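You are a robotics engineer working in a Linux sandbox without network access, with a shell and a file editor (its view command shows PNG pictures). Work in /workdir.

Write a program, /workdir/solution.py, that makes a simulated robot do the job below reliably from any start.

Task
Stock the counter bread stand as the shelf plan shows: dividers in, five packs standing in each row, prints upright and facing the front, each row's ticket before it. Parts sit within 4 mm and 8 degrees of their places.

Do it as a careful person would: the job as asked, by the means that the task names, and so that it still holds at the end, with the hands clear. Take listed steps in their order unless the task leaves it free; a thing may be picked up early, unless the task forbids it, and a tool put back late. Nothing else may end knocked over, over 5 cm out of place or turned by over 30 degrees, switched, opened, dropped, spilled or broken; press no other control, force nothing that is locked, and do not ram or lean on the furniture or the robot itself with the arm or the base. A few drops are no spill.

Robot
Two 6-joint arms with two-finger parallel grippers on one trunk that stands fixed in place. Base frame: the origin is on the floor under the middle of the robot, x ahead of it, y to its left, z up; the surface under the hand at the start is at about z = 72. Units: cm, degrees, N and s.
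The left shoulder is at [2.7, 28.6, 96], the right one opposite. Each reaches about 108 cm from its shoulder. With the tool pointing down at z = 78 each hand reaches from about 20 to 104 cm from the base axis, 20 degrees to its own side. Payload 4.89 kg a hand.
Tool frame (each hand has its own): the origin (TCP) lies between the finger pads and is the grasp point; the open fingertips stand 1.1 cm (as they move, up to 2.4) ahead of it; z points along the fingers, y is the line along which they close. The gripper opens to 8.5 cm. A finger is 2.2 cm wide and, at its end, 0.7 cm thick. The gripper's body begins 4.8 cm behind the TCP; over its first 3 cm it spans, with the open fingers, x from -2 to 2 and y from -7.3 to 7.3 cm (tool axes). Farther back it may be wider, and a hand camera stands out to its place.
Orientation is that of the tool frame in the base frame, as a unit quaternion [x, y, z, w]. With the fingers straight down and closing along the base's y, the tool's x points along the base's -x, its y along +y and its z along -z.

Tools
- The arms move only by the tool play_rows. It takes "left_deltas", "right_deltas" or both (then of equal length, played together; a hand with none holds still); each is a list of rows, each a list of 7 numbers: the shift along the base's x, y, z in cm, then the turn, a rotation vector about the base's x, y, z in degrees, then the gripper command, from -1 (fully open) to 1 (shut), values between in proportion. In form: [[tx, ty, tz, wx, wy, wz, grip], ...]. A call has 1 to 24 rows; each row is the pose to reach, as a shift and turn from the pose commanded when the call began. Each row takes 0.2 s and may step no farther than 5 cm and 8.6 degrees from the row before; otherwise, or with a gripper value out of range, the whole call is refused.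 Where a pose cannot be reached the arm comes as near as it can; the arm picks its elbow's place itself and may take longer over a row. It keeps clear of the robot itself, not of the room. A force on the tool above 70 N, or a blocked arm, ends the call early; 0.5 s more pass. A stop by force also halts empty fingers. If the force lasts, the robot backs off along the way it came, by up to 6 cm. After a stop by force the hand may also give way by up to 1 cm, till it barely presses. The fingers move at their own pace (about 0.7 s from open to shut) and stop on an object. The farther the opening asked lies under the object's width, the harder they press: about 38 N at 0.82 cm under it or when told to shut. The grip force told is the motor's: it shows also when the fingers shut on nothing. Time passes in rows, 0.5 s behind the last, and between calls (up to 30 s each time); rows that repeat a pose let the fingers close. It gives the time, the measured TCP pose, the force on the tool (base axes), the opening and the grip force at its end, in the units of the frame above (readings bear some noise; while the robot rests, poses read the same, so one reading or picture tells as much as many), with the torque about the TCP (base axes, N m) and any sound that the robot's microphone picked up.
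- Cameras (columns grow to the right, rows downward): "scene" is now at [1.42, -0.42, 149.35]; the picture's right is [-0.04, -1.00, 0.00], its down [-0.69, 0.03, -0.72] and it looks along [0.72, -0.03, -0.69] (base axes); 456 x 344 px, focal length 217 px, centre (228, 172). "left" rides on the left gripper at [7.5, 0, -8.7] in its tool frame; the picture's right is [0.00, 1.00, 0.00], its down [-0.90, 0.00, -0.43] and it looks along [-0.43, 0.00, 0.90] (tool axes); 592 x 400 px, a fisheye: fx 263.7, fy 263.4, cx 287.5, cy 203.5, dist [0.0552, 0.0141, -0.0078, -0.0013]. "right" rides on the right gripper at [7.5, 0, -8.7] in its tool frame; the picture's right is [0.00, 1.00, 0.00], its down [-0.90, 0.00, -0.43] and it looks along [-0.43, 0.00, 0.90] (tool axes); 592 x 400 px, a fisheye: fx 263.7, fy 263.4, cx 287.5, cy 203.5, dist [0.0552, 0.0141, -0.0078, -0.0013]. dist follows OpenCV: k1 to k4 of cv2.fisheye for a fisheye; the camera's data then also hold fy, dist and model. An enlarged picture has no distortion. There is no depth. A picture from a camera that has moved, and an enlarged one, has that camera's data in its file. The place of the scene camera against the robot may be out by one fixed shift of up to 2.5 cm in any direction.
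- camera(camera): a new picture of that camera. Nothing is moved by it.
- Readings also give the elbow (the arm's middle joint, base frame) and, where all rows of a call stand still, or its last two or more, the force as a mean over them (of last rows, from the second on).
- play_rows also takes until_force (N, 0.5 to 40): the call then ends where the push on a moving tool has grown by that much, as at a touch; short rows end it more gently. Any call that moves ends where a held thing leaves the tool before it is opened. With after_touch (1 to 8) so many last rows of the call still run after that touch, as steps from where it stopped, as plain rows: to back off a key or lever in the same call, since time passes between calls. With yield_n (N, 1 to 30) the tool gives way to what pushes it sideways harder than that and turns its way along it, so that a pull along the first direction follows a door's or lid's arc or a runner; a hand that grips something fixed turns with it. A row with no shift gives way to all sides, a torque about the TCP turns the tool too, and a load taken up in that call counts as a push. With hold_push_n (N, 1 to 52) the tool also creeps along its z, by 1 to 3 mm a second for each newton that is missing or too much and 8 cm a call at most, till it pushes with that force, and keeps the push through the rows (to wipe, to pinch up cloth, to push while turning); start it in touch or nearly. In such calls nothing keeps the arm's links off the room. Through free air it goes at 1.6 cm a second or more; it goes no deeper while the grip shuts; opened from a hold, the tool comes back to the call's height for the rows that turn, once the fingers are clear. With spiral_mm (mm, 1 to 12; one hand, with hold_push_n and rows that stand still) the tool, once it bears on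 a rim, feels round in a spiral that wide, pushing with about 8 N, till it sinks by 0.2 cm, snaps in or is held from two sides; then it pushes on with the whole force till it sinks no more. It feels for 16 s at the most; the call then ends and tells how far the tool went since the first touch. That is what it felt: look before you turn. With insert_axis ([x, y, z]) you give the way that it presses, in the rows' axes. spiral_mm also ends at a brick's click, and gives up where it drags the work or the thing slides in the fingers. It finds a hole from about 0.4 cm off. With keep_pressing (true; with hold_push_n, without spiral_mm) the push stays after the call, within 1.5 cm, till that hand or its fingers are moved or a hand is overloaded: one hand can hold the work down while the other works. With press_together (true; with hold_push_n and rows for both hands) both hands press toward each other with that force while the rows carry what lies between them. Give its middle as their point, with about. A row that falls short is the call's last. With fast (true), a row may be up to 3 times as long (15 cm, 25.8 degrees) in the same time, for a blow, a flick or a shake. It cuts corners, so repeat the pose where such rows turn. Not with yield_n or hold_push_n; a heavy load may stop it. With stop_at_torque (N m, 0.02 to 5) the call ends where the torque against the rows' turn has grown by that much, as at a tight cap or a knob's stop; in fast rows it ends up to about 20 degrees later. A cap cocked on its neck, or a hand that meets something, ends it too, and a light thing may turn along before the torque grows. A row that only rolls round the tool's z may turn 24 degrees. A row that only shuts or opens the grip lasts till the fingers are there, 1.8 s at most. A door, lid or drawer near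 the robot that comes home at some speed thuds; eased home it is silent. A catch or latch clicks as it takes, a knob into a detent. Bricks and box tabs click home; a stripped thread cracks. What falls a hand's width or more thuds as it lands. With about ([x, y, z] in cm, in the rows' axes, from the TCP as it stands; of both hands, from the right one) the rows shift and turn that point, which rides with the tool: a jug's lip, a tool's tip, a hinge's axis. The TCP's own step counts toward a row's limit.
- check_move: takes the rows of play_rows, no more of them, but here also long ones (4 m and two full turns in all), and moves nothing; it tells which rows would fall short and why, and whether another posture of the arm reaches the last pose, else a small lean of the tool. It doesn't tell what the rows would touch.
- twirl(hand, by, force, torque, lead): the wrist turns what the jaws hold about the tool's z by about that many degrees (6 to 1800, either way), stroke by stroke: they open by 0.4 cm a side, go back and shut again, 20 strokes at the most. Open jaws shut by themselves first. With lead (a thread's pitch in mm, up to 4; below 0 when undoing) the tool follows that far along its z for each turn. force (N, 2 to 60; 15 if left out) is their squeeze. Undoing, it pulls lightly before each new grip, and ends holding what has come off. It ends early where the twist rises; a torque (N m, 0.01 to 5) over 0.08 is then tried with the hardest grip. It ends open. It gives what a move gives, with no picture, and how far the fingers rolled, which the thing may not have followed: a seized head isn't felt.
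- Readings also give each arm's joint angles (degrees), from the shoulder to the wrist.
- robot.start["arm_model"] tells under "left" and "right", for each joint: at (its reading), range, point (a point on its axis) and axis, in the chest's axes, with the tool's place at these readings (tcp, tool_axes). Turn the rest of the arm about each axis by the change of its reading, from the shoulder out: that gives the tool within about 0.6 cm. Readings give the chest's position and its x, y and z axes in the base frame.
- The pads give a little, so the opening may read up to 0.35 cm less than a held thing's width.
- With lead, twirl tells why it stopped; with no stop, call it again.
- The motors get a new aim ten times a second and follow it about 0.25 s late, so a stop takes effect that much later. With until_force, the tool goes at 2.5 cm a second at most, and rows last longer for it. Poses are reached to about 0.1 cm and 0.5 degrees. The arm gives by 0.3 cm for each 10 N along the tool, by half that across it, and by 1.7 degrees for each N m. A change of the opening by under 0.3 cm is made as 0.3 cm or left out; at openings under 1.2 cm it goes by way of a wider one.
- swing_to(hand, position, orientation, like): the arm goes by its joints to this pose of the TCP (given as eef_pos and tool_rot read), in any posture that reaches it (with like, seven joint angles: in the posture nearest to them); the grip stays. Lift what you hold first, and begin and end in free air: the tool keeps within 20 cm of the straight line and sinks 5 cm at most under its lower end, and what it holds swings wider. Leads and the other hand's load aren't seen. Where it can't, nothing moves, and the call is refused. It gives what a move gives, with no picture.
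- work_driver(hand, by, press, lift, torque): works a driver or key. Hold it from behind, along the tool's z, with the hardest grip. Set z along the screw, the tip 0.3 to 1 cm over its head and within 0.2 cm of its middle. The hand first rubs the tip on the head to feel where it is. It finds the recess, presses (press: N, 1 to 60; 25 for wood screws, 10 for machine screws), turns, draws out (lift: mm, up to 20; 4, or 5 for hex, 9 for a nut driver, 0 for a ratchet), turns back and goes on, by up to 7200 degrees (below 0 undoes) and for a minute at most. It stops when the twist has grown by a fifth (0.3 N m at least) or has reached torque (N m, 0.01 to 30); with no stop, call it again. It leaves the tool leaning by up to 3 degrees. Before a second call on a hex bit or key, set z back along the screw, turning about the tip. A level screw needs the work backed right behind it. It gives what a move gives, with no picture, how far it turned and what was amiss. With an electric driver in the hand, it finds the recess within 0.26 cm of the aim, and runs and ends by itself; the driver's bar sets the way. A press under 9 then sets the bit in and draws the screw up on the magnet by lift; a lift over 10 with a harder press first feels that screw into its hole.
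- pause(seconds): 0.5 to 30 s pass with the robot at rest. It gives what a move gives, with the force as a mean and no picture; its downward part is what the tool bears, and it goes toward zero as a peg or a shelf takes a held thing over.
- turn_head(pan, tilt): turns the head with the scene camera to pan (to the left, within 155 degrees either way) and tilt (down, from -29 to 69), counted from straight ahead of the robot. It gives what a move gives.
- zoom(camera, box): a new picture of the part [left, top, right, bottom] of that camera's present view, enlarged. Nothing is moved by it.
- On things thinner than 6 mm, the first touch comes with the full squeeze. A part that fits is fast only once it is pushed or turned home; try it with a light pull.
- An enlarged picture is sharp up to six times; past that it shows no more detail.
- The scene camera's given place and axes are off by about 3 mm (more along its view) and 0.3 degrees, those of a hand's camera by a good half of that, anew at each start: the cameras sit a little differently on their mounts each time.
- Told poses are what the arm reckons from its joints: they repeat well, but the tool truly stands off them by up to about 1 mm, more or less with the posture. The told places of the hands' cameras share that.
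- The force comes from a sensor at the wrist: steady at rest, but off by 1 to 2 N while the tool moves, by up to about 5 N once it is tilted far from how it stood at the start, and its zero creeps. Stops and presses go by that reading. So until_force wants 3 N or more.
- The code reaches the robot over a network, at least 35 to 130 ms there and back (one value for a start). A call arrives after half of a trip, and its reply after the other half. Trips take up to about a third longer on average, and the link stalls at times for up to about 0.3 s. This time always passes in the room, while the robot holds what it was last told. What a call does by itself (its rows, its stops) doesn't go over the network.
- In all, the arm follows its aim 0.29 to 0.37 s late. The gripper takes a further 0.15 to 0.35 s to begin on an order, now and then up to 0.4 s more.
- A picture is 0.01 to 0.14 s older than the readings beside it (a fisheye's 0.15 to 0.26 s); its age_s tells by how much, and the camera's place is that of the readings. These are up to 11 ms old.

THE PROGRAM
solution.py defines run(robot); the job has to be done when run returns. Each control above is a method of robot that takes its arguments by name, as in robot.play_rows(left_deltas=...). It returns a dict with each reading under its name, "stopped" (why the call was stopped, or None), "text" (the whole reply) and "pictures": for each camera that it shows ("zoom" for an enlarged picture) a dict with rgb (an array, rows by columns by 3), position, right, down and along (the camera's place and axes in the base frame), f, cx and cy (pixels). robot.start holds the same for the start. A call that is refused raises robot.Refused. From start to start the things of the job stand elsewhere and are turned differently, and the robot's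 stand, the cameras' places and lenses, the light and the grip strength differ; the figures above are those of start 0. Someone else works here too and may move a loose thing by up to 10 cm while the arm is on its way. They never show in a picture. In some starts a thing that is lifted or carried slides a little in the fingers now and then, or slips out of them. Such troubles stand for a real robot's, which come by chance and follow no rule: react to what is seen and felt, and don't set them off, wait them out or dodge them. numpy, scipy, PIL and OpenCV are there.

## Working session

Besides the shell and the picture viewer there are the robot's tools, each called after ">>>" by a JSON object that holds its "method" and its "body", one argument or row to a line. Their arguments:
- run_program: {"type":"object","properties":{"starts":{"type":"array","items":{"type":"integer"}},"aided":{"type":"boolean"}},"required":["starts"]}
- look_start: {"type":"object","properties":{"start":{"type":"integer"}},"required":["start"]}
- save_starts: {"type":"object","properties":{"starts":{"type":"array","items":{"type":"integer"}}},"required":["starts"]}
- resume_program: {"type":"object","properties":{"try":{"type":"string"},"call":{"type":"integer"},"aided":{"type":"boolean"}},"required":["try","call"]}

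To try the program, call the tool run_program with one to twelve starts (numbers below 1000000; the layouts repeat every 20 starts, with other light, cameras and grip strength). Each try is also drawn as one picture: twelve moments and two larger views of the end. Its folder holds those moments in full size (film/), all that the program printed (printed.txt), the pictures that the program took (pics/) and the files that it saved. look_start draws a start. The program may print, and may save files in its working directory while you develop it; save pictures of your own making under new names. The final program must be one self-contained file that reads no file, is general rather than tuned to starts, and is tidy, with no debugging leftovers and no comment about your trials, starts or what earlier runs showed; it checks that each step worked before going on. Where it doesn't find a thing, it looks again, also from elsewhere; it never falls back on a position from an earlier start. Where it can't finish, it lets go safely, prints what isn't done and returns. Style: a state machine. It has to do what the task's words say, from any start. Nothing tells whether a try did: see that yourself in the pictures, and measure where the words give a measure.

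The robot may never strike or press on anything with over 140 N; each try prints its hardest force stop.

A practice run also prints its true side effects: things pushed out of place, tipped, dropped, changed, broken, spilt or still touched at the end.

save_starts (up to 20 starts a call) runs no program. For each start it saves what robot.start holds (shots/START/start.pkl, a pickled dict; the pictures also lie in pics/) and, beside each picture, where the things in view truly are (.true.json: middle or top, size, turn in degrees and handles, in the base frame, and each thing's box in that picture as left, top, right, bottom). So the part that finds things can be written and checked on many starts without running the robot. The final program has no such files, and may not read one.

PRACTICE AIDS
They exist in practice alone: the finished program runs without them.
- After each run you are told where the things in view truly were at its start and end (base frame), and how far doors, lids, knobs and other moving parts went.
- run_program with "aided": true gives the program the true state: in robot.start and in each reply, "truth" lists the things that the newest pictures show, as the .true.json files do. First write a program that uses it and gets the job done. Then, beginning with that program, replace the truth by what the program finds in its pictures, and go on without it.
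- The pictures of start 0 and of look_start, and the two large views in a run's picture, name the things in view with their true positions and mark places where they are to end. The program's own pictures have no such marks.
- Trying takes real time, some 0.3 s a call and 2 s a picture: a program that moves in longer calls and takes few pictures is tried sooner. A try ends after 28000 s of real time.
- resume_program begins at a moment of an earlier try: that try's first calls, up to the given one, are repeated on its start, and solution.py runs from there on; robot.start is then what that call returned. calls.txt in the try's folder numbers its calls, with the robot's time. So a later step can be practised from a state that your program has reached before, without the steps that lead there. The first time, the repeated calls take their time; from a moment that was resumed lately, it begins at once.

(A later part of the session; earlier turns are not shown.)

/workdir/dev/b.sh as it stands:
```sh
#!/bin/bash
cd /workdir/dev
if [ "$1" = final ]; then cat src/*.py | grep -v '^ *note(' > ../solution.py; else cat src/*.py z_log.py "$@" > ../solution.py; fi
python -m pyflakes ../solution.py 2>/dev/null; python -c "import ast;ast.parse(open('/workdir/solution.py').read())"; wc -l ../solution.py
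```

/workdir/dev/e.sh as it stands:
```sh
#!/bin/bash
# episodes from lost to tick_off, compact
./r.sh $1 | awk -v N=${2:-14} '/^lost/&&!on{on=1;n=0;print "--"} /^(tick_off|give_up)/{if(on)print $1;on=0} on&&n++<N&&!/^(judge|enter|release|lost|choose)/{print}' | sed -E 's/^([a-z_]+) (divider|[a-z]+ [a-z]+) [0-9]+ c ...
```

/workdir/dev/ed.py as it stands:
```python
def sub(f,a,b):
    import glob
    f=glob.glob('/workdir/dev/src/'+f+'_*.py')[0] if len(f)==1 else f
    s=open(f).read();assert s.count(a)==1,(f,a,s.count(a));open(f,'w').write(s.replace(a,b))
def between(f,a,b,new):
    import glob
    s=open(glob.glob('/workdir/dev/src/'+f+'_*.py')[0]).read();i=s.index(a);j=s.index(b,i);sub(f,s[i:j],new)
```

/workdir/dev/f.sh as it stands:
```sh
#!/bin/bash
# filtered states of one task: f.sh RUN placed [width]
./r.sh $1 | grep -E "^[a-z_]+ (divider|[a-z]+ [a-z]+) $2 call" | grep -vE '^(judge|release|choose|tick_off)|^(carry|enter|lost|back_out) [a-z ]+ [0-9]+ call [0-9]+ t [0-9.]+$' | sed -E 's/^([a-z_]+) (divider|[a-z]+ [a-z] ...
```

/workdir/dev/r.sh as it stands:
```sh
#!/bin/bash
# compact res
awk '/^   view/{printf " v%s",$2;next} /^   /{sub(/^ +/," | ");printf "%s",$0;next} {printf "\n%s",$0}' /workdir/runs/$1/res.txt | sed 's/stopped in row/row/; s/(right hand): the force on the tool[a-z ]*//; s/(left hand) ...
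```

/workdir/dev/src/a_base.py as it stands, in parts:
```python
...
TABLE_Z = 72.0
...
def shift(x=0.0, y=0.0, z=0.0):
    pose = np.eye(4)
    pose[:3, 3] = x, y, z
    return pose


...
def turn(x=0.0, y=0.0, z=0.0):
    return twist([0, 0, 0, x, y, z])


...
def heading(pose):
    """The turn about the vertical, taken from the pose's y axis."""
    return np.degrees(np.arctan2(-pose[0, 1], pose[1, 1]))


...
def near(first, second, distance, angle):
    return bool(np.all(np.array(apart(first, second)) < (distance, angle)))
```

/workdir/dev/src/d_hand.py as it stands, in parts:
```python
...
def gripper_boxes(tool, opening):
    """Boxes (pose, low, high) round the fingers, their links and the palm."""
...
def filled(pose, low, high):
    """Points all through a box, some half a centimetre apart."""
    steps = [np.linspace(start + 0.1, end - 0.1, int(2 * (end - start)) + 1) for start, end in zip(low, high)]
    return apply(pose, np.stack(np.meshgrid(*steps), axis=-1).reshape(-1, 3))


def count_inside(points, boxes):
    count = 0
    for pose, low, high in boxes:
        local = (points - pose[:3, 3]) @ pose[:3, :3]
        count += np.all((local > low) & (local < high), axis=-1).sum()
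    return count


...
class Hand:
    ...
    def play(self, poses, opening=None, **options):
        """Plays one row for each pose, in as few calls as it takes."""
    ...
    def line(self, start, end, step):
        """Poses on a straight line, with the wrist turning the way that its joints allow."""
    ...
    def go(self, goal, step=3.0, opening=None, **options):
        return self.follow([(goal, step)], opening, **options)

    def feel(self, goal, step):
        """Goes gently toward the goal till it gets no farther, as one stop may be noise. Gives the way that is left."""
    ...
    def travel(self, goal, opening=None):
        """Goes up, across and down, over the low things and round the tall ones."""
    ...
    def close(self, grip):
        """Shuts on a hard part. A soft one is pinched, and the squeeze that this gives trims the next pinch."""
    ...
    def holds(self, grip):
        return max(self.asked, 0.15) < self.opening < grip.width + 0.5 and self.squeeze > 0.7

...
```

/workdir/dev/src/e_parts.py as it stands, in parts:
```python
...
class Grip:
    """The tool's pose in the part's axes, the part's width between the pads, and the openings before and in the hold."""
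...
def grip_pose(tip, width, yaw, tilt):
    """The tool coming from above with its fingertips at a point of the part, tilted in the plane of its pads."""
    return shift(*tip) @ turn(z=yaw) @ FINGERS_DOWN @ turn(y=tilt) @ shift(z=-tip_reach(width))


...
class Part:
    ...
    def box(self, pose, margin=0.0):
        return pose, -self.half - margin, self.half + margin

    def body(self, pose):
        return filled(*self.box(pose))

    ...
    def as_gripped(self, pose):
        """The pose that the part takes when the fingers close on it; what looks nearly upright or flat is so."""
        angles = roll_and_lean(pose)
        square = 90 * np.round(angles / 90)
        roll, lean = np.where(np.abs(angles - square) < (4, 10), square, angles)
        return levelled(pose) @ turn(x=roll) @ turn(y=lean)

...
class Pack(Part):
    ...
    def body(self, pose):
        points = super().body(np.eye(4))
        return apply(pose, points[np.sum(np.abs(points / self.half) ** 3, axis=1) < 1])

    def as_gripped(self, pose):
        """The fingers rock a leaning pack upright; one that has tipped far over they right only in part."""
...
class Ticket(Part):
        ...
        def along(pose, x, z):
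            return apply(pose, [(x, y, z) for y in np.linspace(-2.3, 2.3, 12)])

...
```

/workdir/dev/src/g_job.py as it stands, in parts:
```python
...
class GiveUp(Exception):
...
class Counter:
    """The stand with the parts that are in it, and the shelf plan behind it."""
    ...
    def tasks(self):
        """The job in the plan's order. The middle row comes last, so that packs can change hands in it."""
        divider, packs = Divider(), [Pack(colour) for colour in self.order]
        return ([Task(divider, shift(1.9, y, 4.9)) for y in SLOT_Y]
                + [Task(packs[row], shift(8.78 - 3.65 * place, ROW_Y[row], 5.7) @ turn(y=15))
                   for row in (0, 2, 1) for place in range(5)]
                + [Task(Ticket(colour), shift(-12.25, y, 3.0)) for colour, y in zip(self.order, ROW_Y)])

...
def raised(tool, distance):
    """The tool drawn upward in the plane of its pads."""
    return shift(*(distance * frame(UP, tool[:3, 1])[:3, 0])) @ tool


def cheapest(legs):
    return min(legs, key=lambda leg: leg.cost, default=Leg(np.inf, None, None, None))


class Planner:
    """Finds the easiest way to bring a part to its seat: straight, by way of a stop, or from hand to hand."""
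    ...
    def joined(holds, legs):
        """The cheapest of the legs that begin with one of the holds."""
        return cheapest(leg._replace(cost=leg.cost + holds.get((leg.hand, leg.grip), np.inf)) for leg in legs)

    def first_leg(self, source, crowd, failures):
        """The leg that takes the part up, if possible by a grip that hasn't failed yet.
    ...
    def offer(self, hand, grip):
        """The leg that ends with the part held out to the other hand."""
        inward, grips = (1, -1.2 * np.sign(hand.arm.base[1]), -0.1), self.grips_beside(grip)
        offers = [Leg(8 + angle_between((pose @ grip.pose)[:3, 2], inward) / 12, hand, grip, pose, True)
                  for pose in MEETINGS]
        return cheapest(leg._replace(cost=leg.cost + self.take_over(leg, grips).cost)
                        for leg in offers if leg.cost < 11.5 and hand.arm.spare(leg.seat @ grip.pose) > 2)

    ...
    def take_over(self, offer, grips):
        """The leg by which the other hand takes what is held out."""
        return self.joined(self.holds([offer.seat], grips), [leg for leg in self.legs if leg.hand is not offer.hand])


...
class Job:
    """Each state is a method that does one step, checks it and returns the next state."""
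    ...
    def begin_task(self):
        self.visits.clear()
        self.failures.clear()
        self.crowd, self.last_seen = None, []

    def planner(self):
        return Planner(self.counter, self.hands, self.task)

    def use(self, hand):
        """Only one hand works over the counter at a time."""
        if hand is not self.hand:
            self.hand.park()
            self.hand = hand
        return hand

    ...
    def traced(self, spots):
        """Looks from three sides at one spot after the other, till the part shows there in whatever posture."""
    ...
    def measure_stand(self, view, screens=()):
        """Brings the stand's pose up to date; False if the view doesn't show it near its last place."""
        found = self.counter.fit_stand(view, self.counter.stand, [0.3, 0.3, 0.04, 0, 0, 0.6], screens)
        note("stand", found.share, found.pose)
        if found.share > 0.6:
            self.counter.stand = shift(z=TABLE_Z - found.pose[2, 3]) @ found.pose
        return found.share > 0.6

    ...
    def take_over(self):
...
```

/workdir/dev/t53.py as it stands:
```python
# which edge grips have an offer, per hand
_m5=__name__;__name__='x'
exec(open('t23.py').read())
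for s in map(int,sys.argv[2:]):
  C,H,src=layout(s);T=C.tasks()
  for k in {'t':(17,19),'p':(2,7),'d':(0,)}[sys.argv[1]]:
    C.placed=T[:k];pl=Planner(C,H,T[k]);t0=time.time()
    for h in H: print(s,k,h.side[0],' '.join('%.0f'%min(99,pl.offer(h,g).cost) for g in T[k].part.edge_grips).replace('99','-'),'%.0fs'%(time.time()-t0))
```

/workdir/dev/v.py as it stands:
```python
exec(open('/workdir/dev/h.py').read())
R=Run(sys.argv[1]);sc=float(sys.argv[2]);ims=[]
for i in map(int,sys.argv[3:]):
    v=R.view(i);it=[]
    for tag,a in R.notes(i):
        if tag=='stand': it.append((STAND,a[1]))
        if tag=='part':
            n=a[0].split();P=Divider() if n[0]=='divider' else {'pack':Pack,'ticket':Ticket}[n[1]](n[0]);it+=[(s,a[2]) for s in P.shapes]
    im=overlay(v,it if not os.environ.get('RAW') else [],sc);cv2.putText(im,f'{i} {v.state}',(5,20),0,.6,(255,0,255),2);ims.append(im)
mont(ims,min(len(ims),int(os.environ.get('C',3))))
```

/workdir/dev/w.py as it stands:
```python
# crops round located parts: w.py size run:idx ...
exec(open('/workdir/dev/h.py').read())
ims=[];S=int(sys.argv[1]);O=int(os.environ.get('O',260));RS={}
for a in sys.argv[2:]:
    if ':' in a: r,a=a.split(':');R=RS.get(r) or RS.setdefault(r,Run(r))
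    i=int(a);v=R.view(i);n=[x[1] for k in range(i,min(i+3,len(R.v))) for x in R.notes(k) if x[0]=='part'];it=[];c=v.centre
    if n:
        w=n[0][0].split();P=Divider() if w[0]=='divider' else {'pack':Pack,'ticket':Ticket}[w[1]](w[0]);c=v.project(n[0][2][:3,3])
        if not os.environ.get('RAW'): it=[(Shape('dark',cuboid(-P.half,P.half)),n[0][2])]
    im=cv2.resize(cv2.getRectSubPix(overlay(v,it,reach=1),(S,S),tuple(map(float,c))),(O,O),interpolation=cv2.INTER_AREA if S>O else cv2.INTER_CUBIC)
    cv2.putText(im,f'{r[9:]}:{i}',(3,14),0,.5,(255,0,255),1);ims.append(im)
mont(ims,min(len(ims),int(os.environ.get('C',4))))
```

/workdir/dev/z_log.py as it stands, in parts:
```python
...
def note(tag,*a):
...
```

```bash
cd /workdir/dev; PYTHONPATH=. python - <<'E'
from ed import sub, between
between('g','''# A part's way in one grip.''','''
COUNTER =''','''# A part's way in one grip. in_the_air: seat is then a pose in the base frame; aside, touches: see Planner.first_leg.
Leg = collections.namedtuple("Leg", "cost hand grip seat in_the_air aside touches", defaults=[False, 0.0, 0])
''')
sub('g','''MEETINGS = [shift(68, 0, TABLE_Z + 30) @ turn(z=yaw) @ turn(x=roll) for yaw in range(0, 360, 15) for roll in (0, -20, 20)]
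''','''MEETINGS = [shift(68, 0, TABLE_Z + 30) @ turn(z=yaw) @ turn(x=roll)
            for yaw in range(0, 360, 15) for roll in (0, -20, 20, -45, 45)]
DRAG = 3.0
''')
sub('g','''    def over(self, part, seat, offset):''','''    def in_stand(self, pose):
        return count_inside(pose[:3, 3], [(self.stand, (-14, -19, 0), (13, 19, 14))]) > 0

    def over(self, part, seat, offset):''')
sub('g','''        if count_inside(source[:3, 3], [(self.counter.stand, (-14, -19, 0), (13, 19, 12))]):''','''        if self.counter.in_stand(source):''')
between('g','''    def first_leg(self''','''    def offer(self''','''    def first_leg(self, source, crowd, failures):
        """The leg that takes the part up, if possible by a grip that hasn't failed yet.

        A stray part has a crowd of points round it. To touch fewer, the open fingers may come down a little aside."""
        part, pose = self.part, self.part.as_gripped(source)
        grips, clearance = (part.grips, 3.5) if crowd is None else (part.grips + part.edge_grips, 0.6)
        legs = []
        for (hand, grip), cost in self.holds([pose], grips, clearance).items():
            onward = [self.offer(hand, grip)] if grip in part.edge_grips else self.legs
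            leg, tool = self.joined({(hand, grip): cost + 2 * failures[grip]}, onward), pose @ grip.pose
            if crowd is None:
                legs.append(leg)
                continue
            pinched = count_inside(crowd, gripper_boxes(tool, grip.width))
            for aside in np.array([0, -0.5, 0.5]) * (grip.ajar - grip.width - 0.5 * (not grip.soft)):
                touches = (pinched + 2 * count_inside(crowd, gripper_boxes(tool @ shift(y=aside), grip.ajar))) / 3
                legs.append(leg._replace(cost=leg.cost + touches / 6 + abs(aside), aside=aside, touches=touches))
        return cheapest(legs)

    def way_out(self, source, crowd):
        """The leg that drags a stray part into the open. Its seat is the spot to press on, with x along the way."""
        part, legs = self.part, []
        margin, top = 1.0 * (part.half > part.half.min()), part.body(source)[:, 2].max() - source[2, 3]
        for angle in range(0, 360, 30):
            spot = shift(*source[:3, 3]) @ turn(z=angle) @ shift(x=-part.half[2] / 2)
            moved = shift(*(DRAG * spot[:3, 0])) @ source
            cramped = count_inside(crowd, [part.box(moved, times * margin) for times in (0, 0, 1, 3)]) / 60
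            for (hand, grip), cost in self.holds([shift(z=top) @ spot], FINGERTIPS, 0.6).items():
                cost += count_inside(crowd, gripper_boxes(shift(z=top) @ spot @ grip.pose, 0.0)) / 6
                legs.append(Leg(cost + cramped + max(COUNTER[0, 0] + 7 - moved[0, 3], 0), hand, grip, spot))
        return cheapest(legs)

''')
between('g','''        fingers = np.concatenate([filled(pose''','''    def take_over(self, offer''','''        body = np.concatenate([filled(pose, np.subtract(low, 0.35), np.add(high, 0.35))
                               for pose, low, high in hand_boxes(first.pose, first.width)])
        return [grip for grip in self.part.grips if not count_inside(body, hand_boxes(grip.pose, grip.ajar))]

''')
sub('d','''def gripper_corners(opening):''','''def hand_boxes(tool, opening):
    """The gripper's boxes, and one round its camera."""
    return [*gripper_boxes(tool, opening), (tool, (3.2, -2.4, -12.2), (10.4, 2.4, -7.8))]


def gripper_corners(opening):''')
sub('e','''def distinct(fits''','''FINGERTIPS = [Grip(grip_pose((0, 0, 0), 0, yaw, tilt), 0.0, 0.0, 0.0) for yaw in (-90, 90) for tilt in (0, -25, 25)]


def distinct(fits''')
between('e','''    edge_grips = [Grip(turn(y=side * slant)''','''    least_evidence = 7''','''    edge_grips = ([Grip(turn(y=side * slant) @ grip_pose((0, 0, -0.7), 5.6, yaw, 0), 5.6, 6.8, 5.3)
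                   for side in (-1, 1) for slant in (75, 90, 120) for yaw in (0, 180)]
                  + [Grip(turn(x=side * slant) @ grip_pose((0, 0, 1.65), 0.4, yaw, 0), 0.4, 1.8, 0.0)
                     for side in (-1, 1) for slant in (90, 135) for yaw in (-90, 90)])
''')
between('g','''        stopped = hand.go(raised(tool, 4.5), 1.5)''','''            hand.close(grip)
            note("seize"''','''        short = np.inf if hand.go(raised(tool, 4.5), 1.5) else hand.feel(tool, 0.15)
        if short < 0.9:
            if short:
                short += 0.15
                hand.go(raised(tool, short))
''')
between('g','''        """Picks a hand and a grip, and hovers''','''        if self.leg.cost == np.inf:
            raise GiveUp(f"no hand''','''        """Picks a hand and a grip, and hovers over the part.

        One that has fallen into a tight spot is dragged out; one that can't be had waits till its fellows are gone."""
        poses, failures = self.loose[self.part], sum(self.failures.values())
        self.leg = self.planner().first_leg(poses[0], self.crowd, self.failures)
        fallen = self.crowd is not None and self.leg.grip not in self.part.grips
        if fallen and self.visits[self.drag] < failures + 3 * (self.leg.cost == np.inf or self.leg.touches > 4):
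            return self.drag
        if len(poses) > 1 and (self.leg.cost == np.inf or failures > 2) and not self.counter.in_stand(poses[0]):
            poses.pop(0)
            self.failures.clear()
            self.crowd = None
            return self.approach
''')
sub('g','''self.leg.cost, self.leg.aside, len(poses))''','''self.leg.cost, self.leg.aside, self.leg.touches, len(poses))''')
sub('g','''    return min(legs, key=lambda leg: leg.cost, default=Leg(np.inf, None, None, None))''','''    return min([Leg(np.inf, None, None, None), *legs], key=lambda leg: leg.cost)''')
sub('g','''    def aim(self):''','''    def drag(self):
        """Rests the shut fingers lightly on a fallen part, and draws it along."""
        _, hand, grip, spot, *_ = self.planner().way_out(self.loose[self.part][0], self.crowd)
        if hand is None or self.use(hand).travel(raised(spot @ grip.pose, 10), 0.0):
            return self.approach
        self.loose[self.part].pop(0)
        hand.go(raised(spot @ grip.pose, 4.5), 1.5)
        hand.feel(raised(spot @ grip.pose, -1), 0.1)
        note("drag", self.leg.cost, self.leg.touches, round(heading(spot)), (hand.pose - spot @ grip.pose)[2, 3])
        way = hand.line(hand.pose, shift(*(DRAG * spot[:3, 0])) @ hand.pose, 0.2)
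        hand.play([hand.pose] * 4 + way, hold_push_n=3)
        note("dragged", hand.force, (hand.pose - spot @ grip.pose)[:3, 3])
        hand.go(raised(hand.pose, 8), 1.5)
        return self.trace

    def aim(self):''')
sub('g','''        if self.traced([giver.seat[:3, 3]]) and not near(self.seen, giver.seat, 0.8, 15):''','''        patience = self.visits[self.check_offer]
        if self.traced([giver.seat[:3, 3]]) and not near(self.seen, giver.seat, 0.6 + patience / 5, 10 + 5 * patience):''')
sub('g','''        if not self.measure_stand(view, [self.part.box(tool @ self.held, 0.4)]):
            return self.survey''','''        if not self.measure_stand(view, [self.part.box(tool @ self.held, 0.4)]) and not self.visits[self.survey]:
            return self.survey''')
sub('g','VISITS = 12','VISITS = 20')
sub('g','''        self.todo = counter.tasks()
''','''        self.todo = counter.tasks()
        self.begin_task()
''')
E
export OMP_NUM_THREADS=1; python t53.py t 11 3; python t53.py p 11; python t47.py 029_start11 52 73 116 119;python t47.py 029_start19 24 108;  python t47.py 030_start40 93
```

```text
11 17 l 10 - 9 10 12 12 - 10 10 9 12 12 9 11 11 12 11 9 12 11 2s
11 17 r 10 - 9 10 12 12 - 10 10 9 12 12 9 11 11 12 11 9 12 11 4s
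11 19 l 10 - 9 10 12 12 - 10 10 9 12 12 9 11 11 12 11 9 12 11 2s
11 19 r 10 - 10 10 12 12 - 10 10 10 12 12 10 11 11 12 11 10 12 11 4s
3 17 l 15 - 14 15 16 16 - 15 15 14 16 16 14 16 16 17 16 14 17 16 2s
3 17 r 14 - 10 10 12 12 - 14 10 10 12 12 10 11 12 13 15 14 12 11 4s
3 19 l 10 - 10 10 12 12 - 10 10 10 12 12 10 11 11 12 11 10 12 11 2s
3 19 r 10 - 9 10 12 12 - 10 10 9 12 12 9 11 11 12 11 9 12 11 4s
11 2 l - - 15 - 15 - - 10 - - - 10 - - 14 - 14 - - 11 - - - 11 2s
11 2 r - - 10 - 10 - - 10 - - - 10 - - 11 - 11 - - 10 - - - 10 3s
11 7 l - - 11 - 11 - - 10 - - - 10 - - 10 - 10 - - 10 - - - 10 2s
11 7 r - - 11 - 11 - - 14 - - - 14 - - 12 - 12 - - 14 - - - 14 3s
11 52 blue pack [62. 33. 77.] [-19. 120.] 8375 cost 12.5 g20 aside 0.0 taker 3 5s
11 73 blue pack [74. 44. 76.] [ 1. 94.] 5919 cost 25.3 g25 aside 0.6 taker 4 5s
11 116 pink ticket [ 83. -30.  73.] [  4. -81.] 8199 cost 11.7 g24 aside -0.4 taker 1 2s
11 119 pink ticket [ 83. -30.  72.] [  0. -83.] 8272 cost inf gNone aside 0.0 2s
19 24 green pack [ 68. -37.  76.] [  1. -73.] 12871 cost 24.9 g37 aside -0.6 taker 4 6s
19 108 green pack [ 72. -19.  76.] [ -2. -86.] 22889 cost 13.9 g41 aside 0.0 taker 4 5s
40 93 blue ticket [ 64. -11.  75.] [ 11. 177.] 10000 cost 12.3 g30 aside 0.0 taker 11 3s
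```

```bash
cd /workdir/dev; O=240 C=6 python w.py 260 029_start11:50 51 52 71 72 73
```

```text
(no output)
```

View /tmp/m.png

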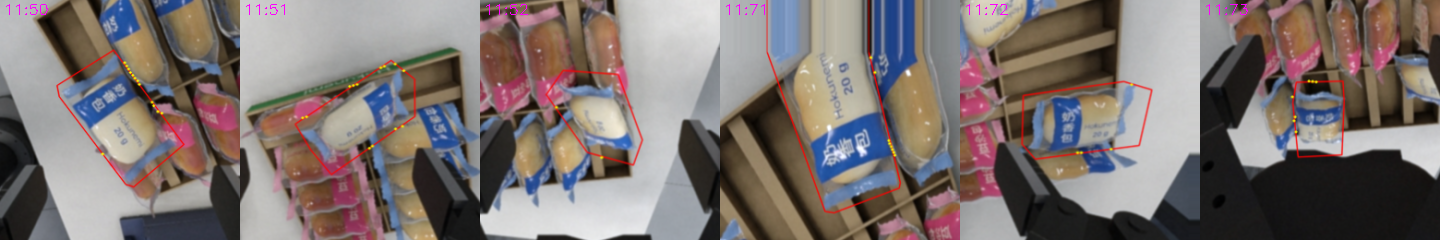

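```bash
cd /workdir/dev; cat > x6.py <<'E'
SEED=3
WHEN=lambda r:[2,4,7,9,12,13,14]
AT=lambda r,L:r.uniform(7,14)
_tasks=Counter.tasks
Counter.tasks=lambda s:(lambda T:T[:12]+T[17:]+T[12:17])(_tasks(s))
_choose=Job.choose
Job.choose=lambda s:None if len(s.todo)<=5 else _choose(s)
E
./b.sh x_drop.py x6.py
```

```text
1875 ../solution.py
```

>>> {"method": "run_program", "body": {
  "starts": [11,13,19,5],
  "aided": true
}}

```text
start 11: the program ran to its end; ended at 2517 s after 1012 calls; force stops 0; side effects: none; picture: runs/032_start11/film.png
truly, at the start (base frame, cm): counter bread stand middle [70.8, -4.8, 76.0], turned -91.0 degrees; row divider middle [63.6, -45.7, 75.3], turned -85.0 degrees; row divider middle [63.9, -49.3, 75.3], turned -85.0 degrees; fresh soft roll pack middle [58.1, -34.0, 75.7], turned -90.0 degrees; fresh soft roll pack middle [63.3, -34.0, 75.7], turned -90.0 degrees; fresh soft roll pack middle [68.5, -34.0, 75.7], turned -90.0 degrees; fresh soft roll pack middle [73.7, -34.0, 75.7], turned -90.0 degrees; fresh soft roll pack middle [78.8, -33.9, 75.7], turned -91.0 degrees; soft roll ticket middle [89.3, -40.8, 75.0], turned -93.0 degrees; fresh milk roll pack middle [59.9, 38.4, 75.7], turned -73.0 degrees; fresh milk roll pack middle [64.9, 39.9, 75.7], turned -74.0 degrees; fresh milk roll pack middle [69.8, 41.4, 75.7], turned -73.0 degrees; fresh milk roll pack middle [74.8, 42.9, 75.7], turned -73.0 degrees; fresh milk roll pack middle [79.7, 44.4, 75.7], turned -74.0 degrees; milk roll ticket middle [90.1, -25.6, 75.0], turned -93.0 degrees; fresh bean roll pack middle [63.5, 26.4, 75.7], turned -73.0 degrees
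truly, at the end (base frame, cm): counter bread stand middle [70.8, -4.8, 76.0], turned -91.0 degrees; row divider middle [72.9, 1.5, 76.9], turned -91.0 degrees; row divider middle [72.6, -11.1, 76.9], turned -91.0 degrees; fresh soft roll pack middle [79.9, 7.6, 77.6], turned -92.0 degrees; fresh soft roll pack middle [76.3, 7.8, 77.7], turned -91.0 degrees; fresh soft roll pack middle [72.7, 8.0, 77.7], turned -91.0 degrees; fresh soft roll pack middle [69.1, 7.9, 77.7], turned -91.0 degrees; fresh soft roll pack middle [65.5, 8.0, 77.7], turned -91.0 degrees; soft roll ticket middle [58.9, 8.2, 75.0], turned -91.0 degrees; fresh milk roll pack middle [55.4, 36.8, 75.7], turned -74.0 degrees; fresh milk roll pack middle [60.4, 38.3, 75.7], turned -74.0 degrees; fresh milk roll pack middle [65.3, 39.8, 75.7], turned -74.0 degrees; fresh milk roll pack middle [70.3, 41.6, 75.6], turned -74.0 degrees; fresh milk roll pack middle [75.1, 43.0, 75.7], turned -74.0 degrees; milk roll ticket middle [86.0, -19.4, 72.2], turned -94.0 degrees; fresh bean roll pack middle [79.2, -17.6, 77.7], turned -92.0 degrees
Trouble: the step 'approach' does not succeed.
Trouble: no hand can bring the pink ticket to its place.
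Not done: blue ticket, pink ticket, blue pack, blue pack, blue pack, blue pack, blue pack.

start 13: the program ran to its end; ended at 1581 s after 658 calls; force stops 0; side effects: none; picture: runs/032_start13/film.png
truly, at the start (base frame, cm): counter bread stand middle [73.4, 1.8, 76.0], turned -87.0 degrees; row divider middle [64.5, -39.7, 75.3], turned -93.0 degrees; row divider middle [64.3, -43.3, 75.3], turned -93.0 degrees; fresh soft roll pack middle [54.2, -29.6, 75.7], turned -86.0 degrees; fresh soft roll pack middle [59.4, -29.2, 75.7], turned -86.0 degrees; fresh soft roll pack middle [64.6, -28.8, 75.7], turned -86.0 degrees; fresh soft roll pack middle [69.8, -28.4, 75.7], turned -86.0 degrees; fresh soft roll pack middle [74.9, -28.0, 75.7], turned -86.0 degrees; soft roll ticket middle [83.7, -45.2, 75.0], turned -98.0 degrees; fresh milk roll pack middle [61.1, 46.8, 75.7], turned -94.0 degrees; fresh milk roll pack middle [66.3, 46.5, 75.7], turned -94.0 degrees; fresh milk roll pack middle [71.5, 46.1, 75.7], turned -94.0 degrees; fresh milk roll pack middle [76.7, 45.8, 75.7], turned -94.0 degrees; fresh milk roll pack middle [81.8, 45.5, 75.7], turned -94.0 degrees; milk roll ticket middle [85.8, -30.1, 75.0], turned -98.0 degrees; fresh bean roll pack middle [60.4, 34.3, 75.7], turned -94.0 degrees
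truly, at the end (base frame, cm): counter bread stand middle [73.4, 1.8, 76.0], turned -87.0 degrees; row divider middle [74.9, 8.3, 76.9], turned -87.0 degrees; row divider middle [75.6, -4.3, 76.9], turned -87.0 degrees; fresh soft roll pack middle [81.3, 15.0, 77.7], turned -87.0 degrees; fresh soft roll pack middle [77.7, 14.8, 77.7], turned -85.0 degrees; fresh soft roll pack middle [74.1, 14.4, 77.7], turned -85.0 degrees; fresh soft roll pack middle [70.5, 14.4, 77.7], turned -85.0 degrees; fresh soft roll pack middle [66.9, 14.1, 77.7], turned -86.0 degrees; soft roll ticket middle [60.4, 13.7, 75.0], turned -86.0 degrees; fresh milk roll pack middle [60.9, 46.9, 75.7], turned -95.0 degrees; fresh milk roll pack middle [66.1, 46.5, 75.7], turned -95.0 degrees; fresh milk roll pack middle [71.2, 46.1, 75.7], turned -95.0 degrees; fresh milk roll pack middle [76.4, 45.8, 75.7], turned -95.0 degrees; fresh milk roll pack middle [81.5, 45.4, 75.7], turned -95.0 degrees; milk roll ticket middle [61.1, 1.1, 75.0], turned -87.0 degrees; fresh bean roll pack middle [82.8, -10.2, 77.7], turned -87.0 degrees
Not done: blue pack, blue pack, blue pack, blue pack, blue pack.

start 19: the program ran to its end; ended at 1382 s after 569 calls; force stops 0; side effects: none; picture: runs/032_start19/film.png
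truly, at the start (base frame, cm): counter bread stand middle [73.7, -8.9, 76.0], turned -87.0 degrees; row divider middle [75.4, -52.1, 75.3], turned -117.0 degrees; row divider middle [73.7, -55.3, 75.3], turned -117.0 degrees; fresh soft roll pack middle [64.9, -38.3, 75.7], turned -86.0 degrees; fresh soft roll pack middle [70.0, -38.0, 75.7], turned -86.0 degrees; fresh soft roll pack middle [75.2, -37.6, 75.7], turned -86.0 degrees; fresh soft roll pack middle [80.4, -37.2, 75.7], turned -86.0 degrees; fresh soft roll pack middle [85.5, -36.8, 75.7], turned -87.0 degrees; soft roll ticket middle [95.5, -50.6, 75.0], turned -103.0 degrees; fresh milk roll pack middle [67.8, 33.7, 75.7], turned -88.0 degrees; fresh milk roll pack middle [73.0, 34.0, 75.7], turned -88.0 degrees; fresh milk roll pack middle [78.2, 34.2, 75.7], turned -88.0 degrees; fresh milk roll pack middle [83.4, 34.5, 75.7], turned -88.0 degrees; fresh milk roll pack middle [88.5, 34.7, 75.7], turned -88.0 degrees; milk roll ticket middle [99.0, -35.8, 75.0], turned -103.0 degrees; fresh bean roll pack middle [68.4, 21.2, 75.7], turned -88.0 degrees
truly, at the end (base frame, cm): counter bread stand middle [73.7, -8.9, 76.0], turned -87.0 degrees; row divider middle [75.3, -2.6, 76.9], turned -87.0 degrees; row divider middle [75.9, -15.2, 76.9], turned -87.0 degrees; fresh soft roll pack middle [81.8, 3.9, 77.7], turned -88.0 degrees; fresh soft roll pack middle [78.2, 3.8, 77.7], turned -88.0 degrees; fresh soft roll pack middle [74.6, 3.6, 77.7], turned -87.0 degrees; fresh soft roll pack middle [71.0, 3.5, 77.7], turned -86.0 degrees; fresh soft roll pack middle [67.4, 3.3, 77.7], turned -86.0 degrees; soft roll ticket middle [60.9, 3.1, 75.0], turned -87.0 degrees; fresh milk roll pack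 middle [67.5, 33.8, 75.7], turned -89.0 degrees; fresh milk roll pack middle [72.7, 34.0, 75.7], turned -89.0 degrees; fresh milk roll pack middle [77.9, 34.2, 75.7], turned -88.0 degrees; fresh milk roll pack middle [83.1, 34.4, 75.7], turned -88.0 degrees; fresh milk roll pack middle [88.2, 34.6, 75.7], turned -89.0 degrees; milk roll ticket middle [61.5, -9.5, 75.0], turned -87.0 degrees; fresh bean roll pack middle [83.0, -21.2, 77.7], turned -88.0 degrees
Not done: blue pack, blue pack, blue pack, blue pack, blue pack.

start 5: the program ran to its end; ended at 1327 s after 555 calls; force stops 0; side effects: none; picture: runs/032_start5/film.png
truly, at the start (base frame, cm): counter bread stand middle [69.8, -16.0, 76.0], turned -89.0 degrees; row divider middle [68.3, -59.9, 75.3], turned -97.0 degrees; row divider middle [67.8, -63.5, 75.3], turned -97.0 degrees; fresh soft roll pack middle [57.2, -45.5, 75.7], turned -89.0 degrees; fresh soft roll pack middle [62.4, -45.4, 75.7], turned -89.0 degrees; fresh soft roll pack middle [67.6, -45.3, 75.7], turned -89.0 degrees; fresh soft roll pack middle [72.8, -45.2, 75.7], turned -89.0 degrees; fresh soft roll pack middle [77.9, -45.1, 75.7], turned -90.0 degrees; soft roll ticket middle [91.4, -56.3, 75.0], turned -117.0 degrees; fresh milk roll pack middle [58.0, 25.9, 75.7], turned -67.0 degrees; fresh milk roll pack middle [62.8, 28.0, 75.7], turned -67.0 degrees; fresh milk roll pack middle [67.6, 30.0, 75.7], turned -67.0 degrees; fresh milk roll pack middle [72.4, 32.1, 75.7], turned -67.0 degrees; fresh milk roll pack middle [77.1, 34.1, 75.7], turned -68.0 degrees; milk roll ticket middle [98.3, -42.8, 75.0], turned -117.0 degrees; fresh bean roll pack middle [62.9, 14.4, 75.7], turned -67.0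 degrees
truly, at the end (base frame, cm): counter bread stand middle [69.8, -16.0, 76.0], turned -89.0 degrees; row divider middle [71.6, -9.7, 76.9], turned -89.0 degrees; row divider middle [71.8, -22.3, 76.9], turned -89.0 degrees; fresh soft roll pack middle [78.3, -3.4, 77.7], turned -90.0 degrees; fresh soft roll pack middle [74.7, -3.4, 77.7], turned -89.0 degrees; fresh soft roll pack middle [71.1, -3.5, 77.7], turned -89.0 degrees; fresh soft roll pack middle [67.5, -3.4, 77.7], turned -89.0 degrees; fresh soft roll pack middle [63.9, -3.5, 77.7], turned -88.0 degrees; soft roll ticket middle [57.4, -3.6, 75.0], turned -89.0 degrees; fresh milk roll pack middle [57.5, 26.0, 75.7], turned -69.0 degrees; fresh milk roll pack middle [62.3, 27.9, 75.7], turned -69.0 degrees; fresh milk roll pack middle [67.2, 29.9, 75.7], turned -69.0 degrees; fresh milk roll pack middle [72.0, 31.8, 75.7], turned -69.0 degrees; fresh milk roll pack middle [76.7, 33.7, 75.7], turned -69.0 degrees; milk roll ticket middle [57.5, -16.1, 75.0], turned -89.0 degrees; fresh bean roll pack middle [78.7, -28.5, 77.7], turned -90.0 degrees
Not done: blue pack, blue pack, blue pack, blue pack, blue pack.
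```

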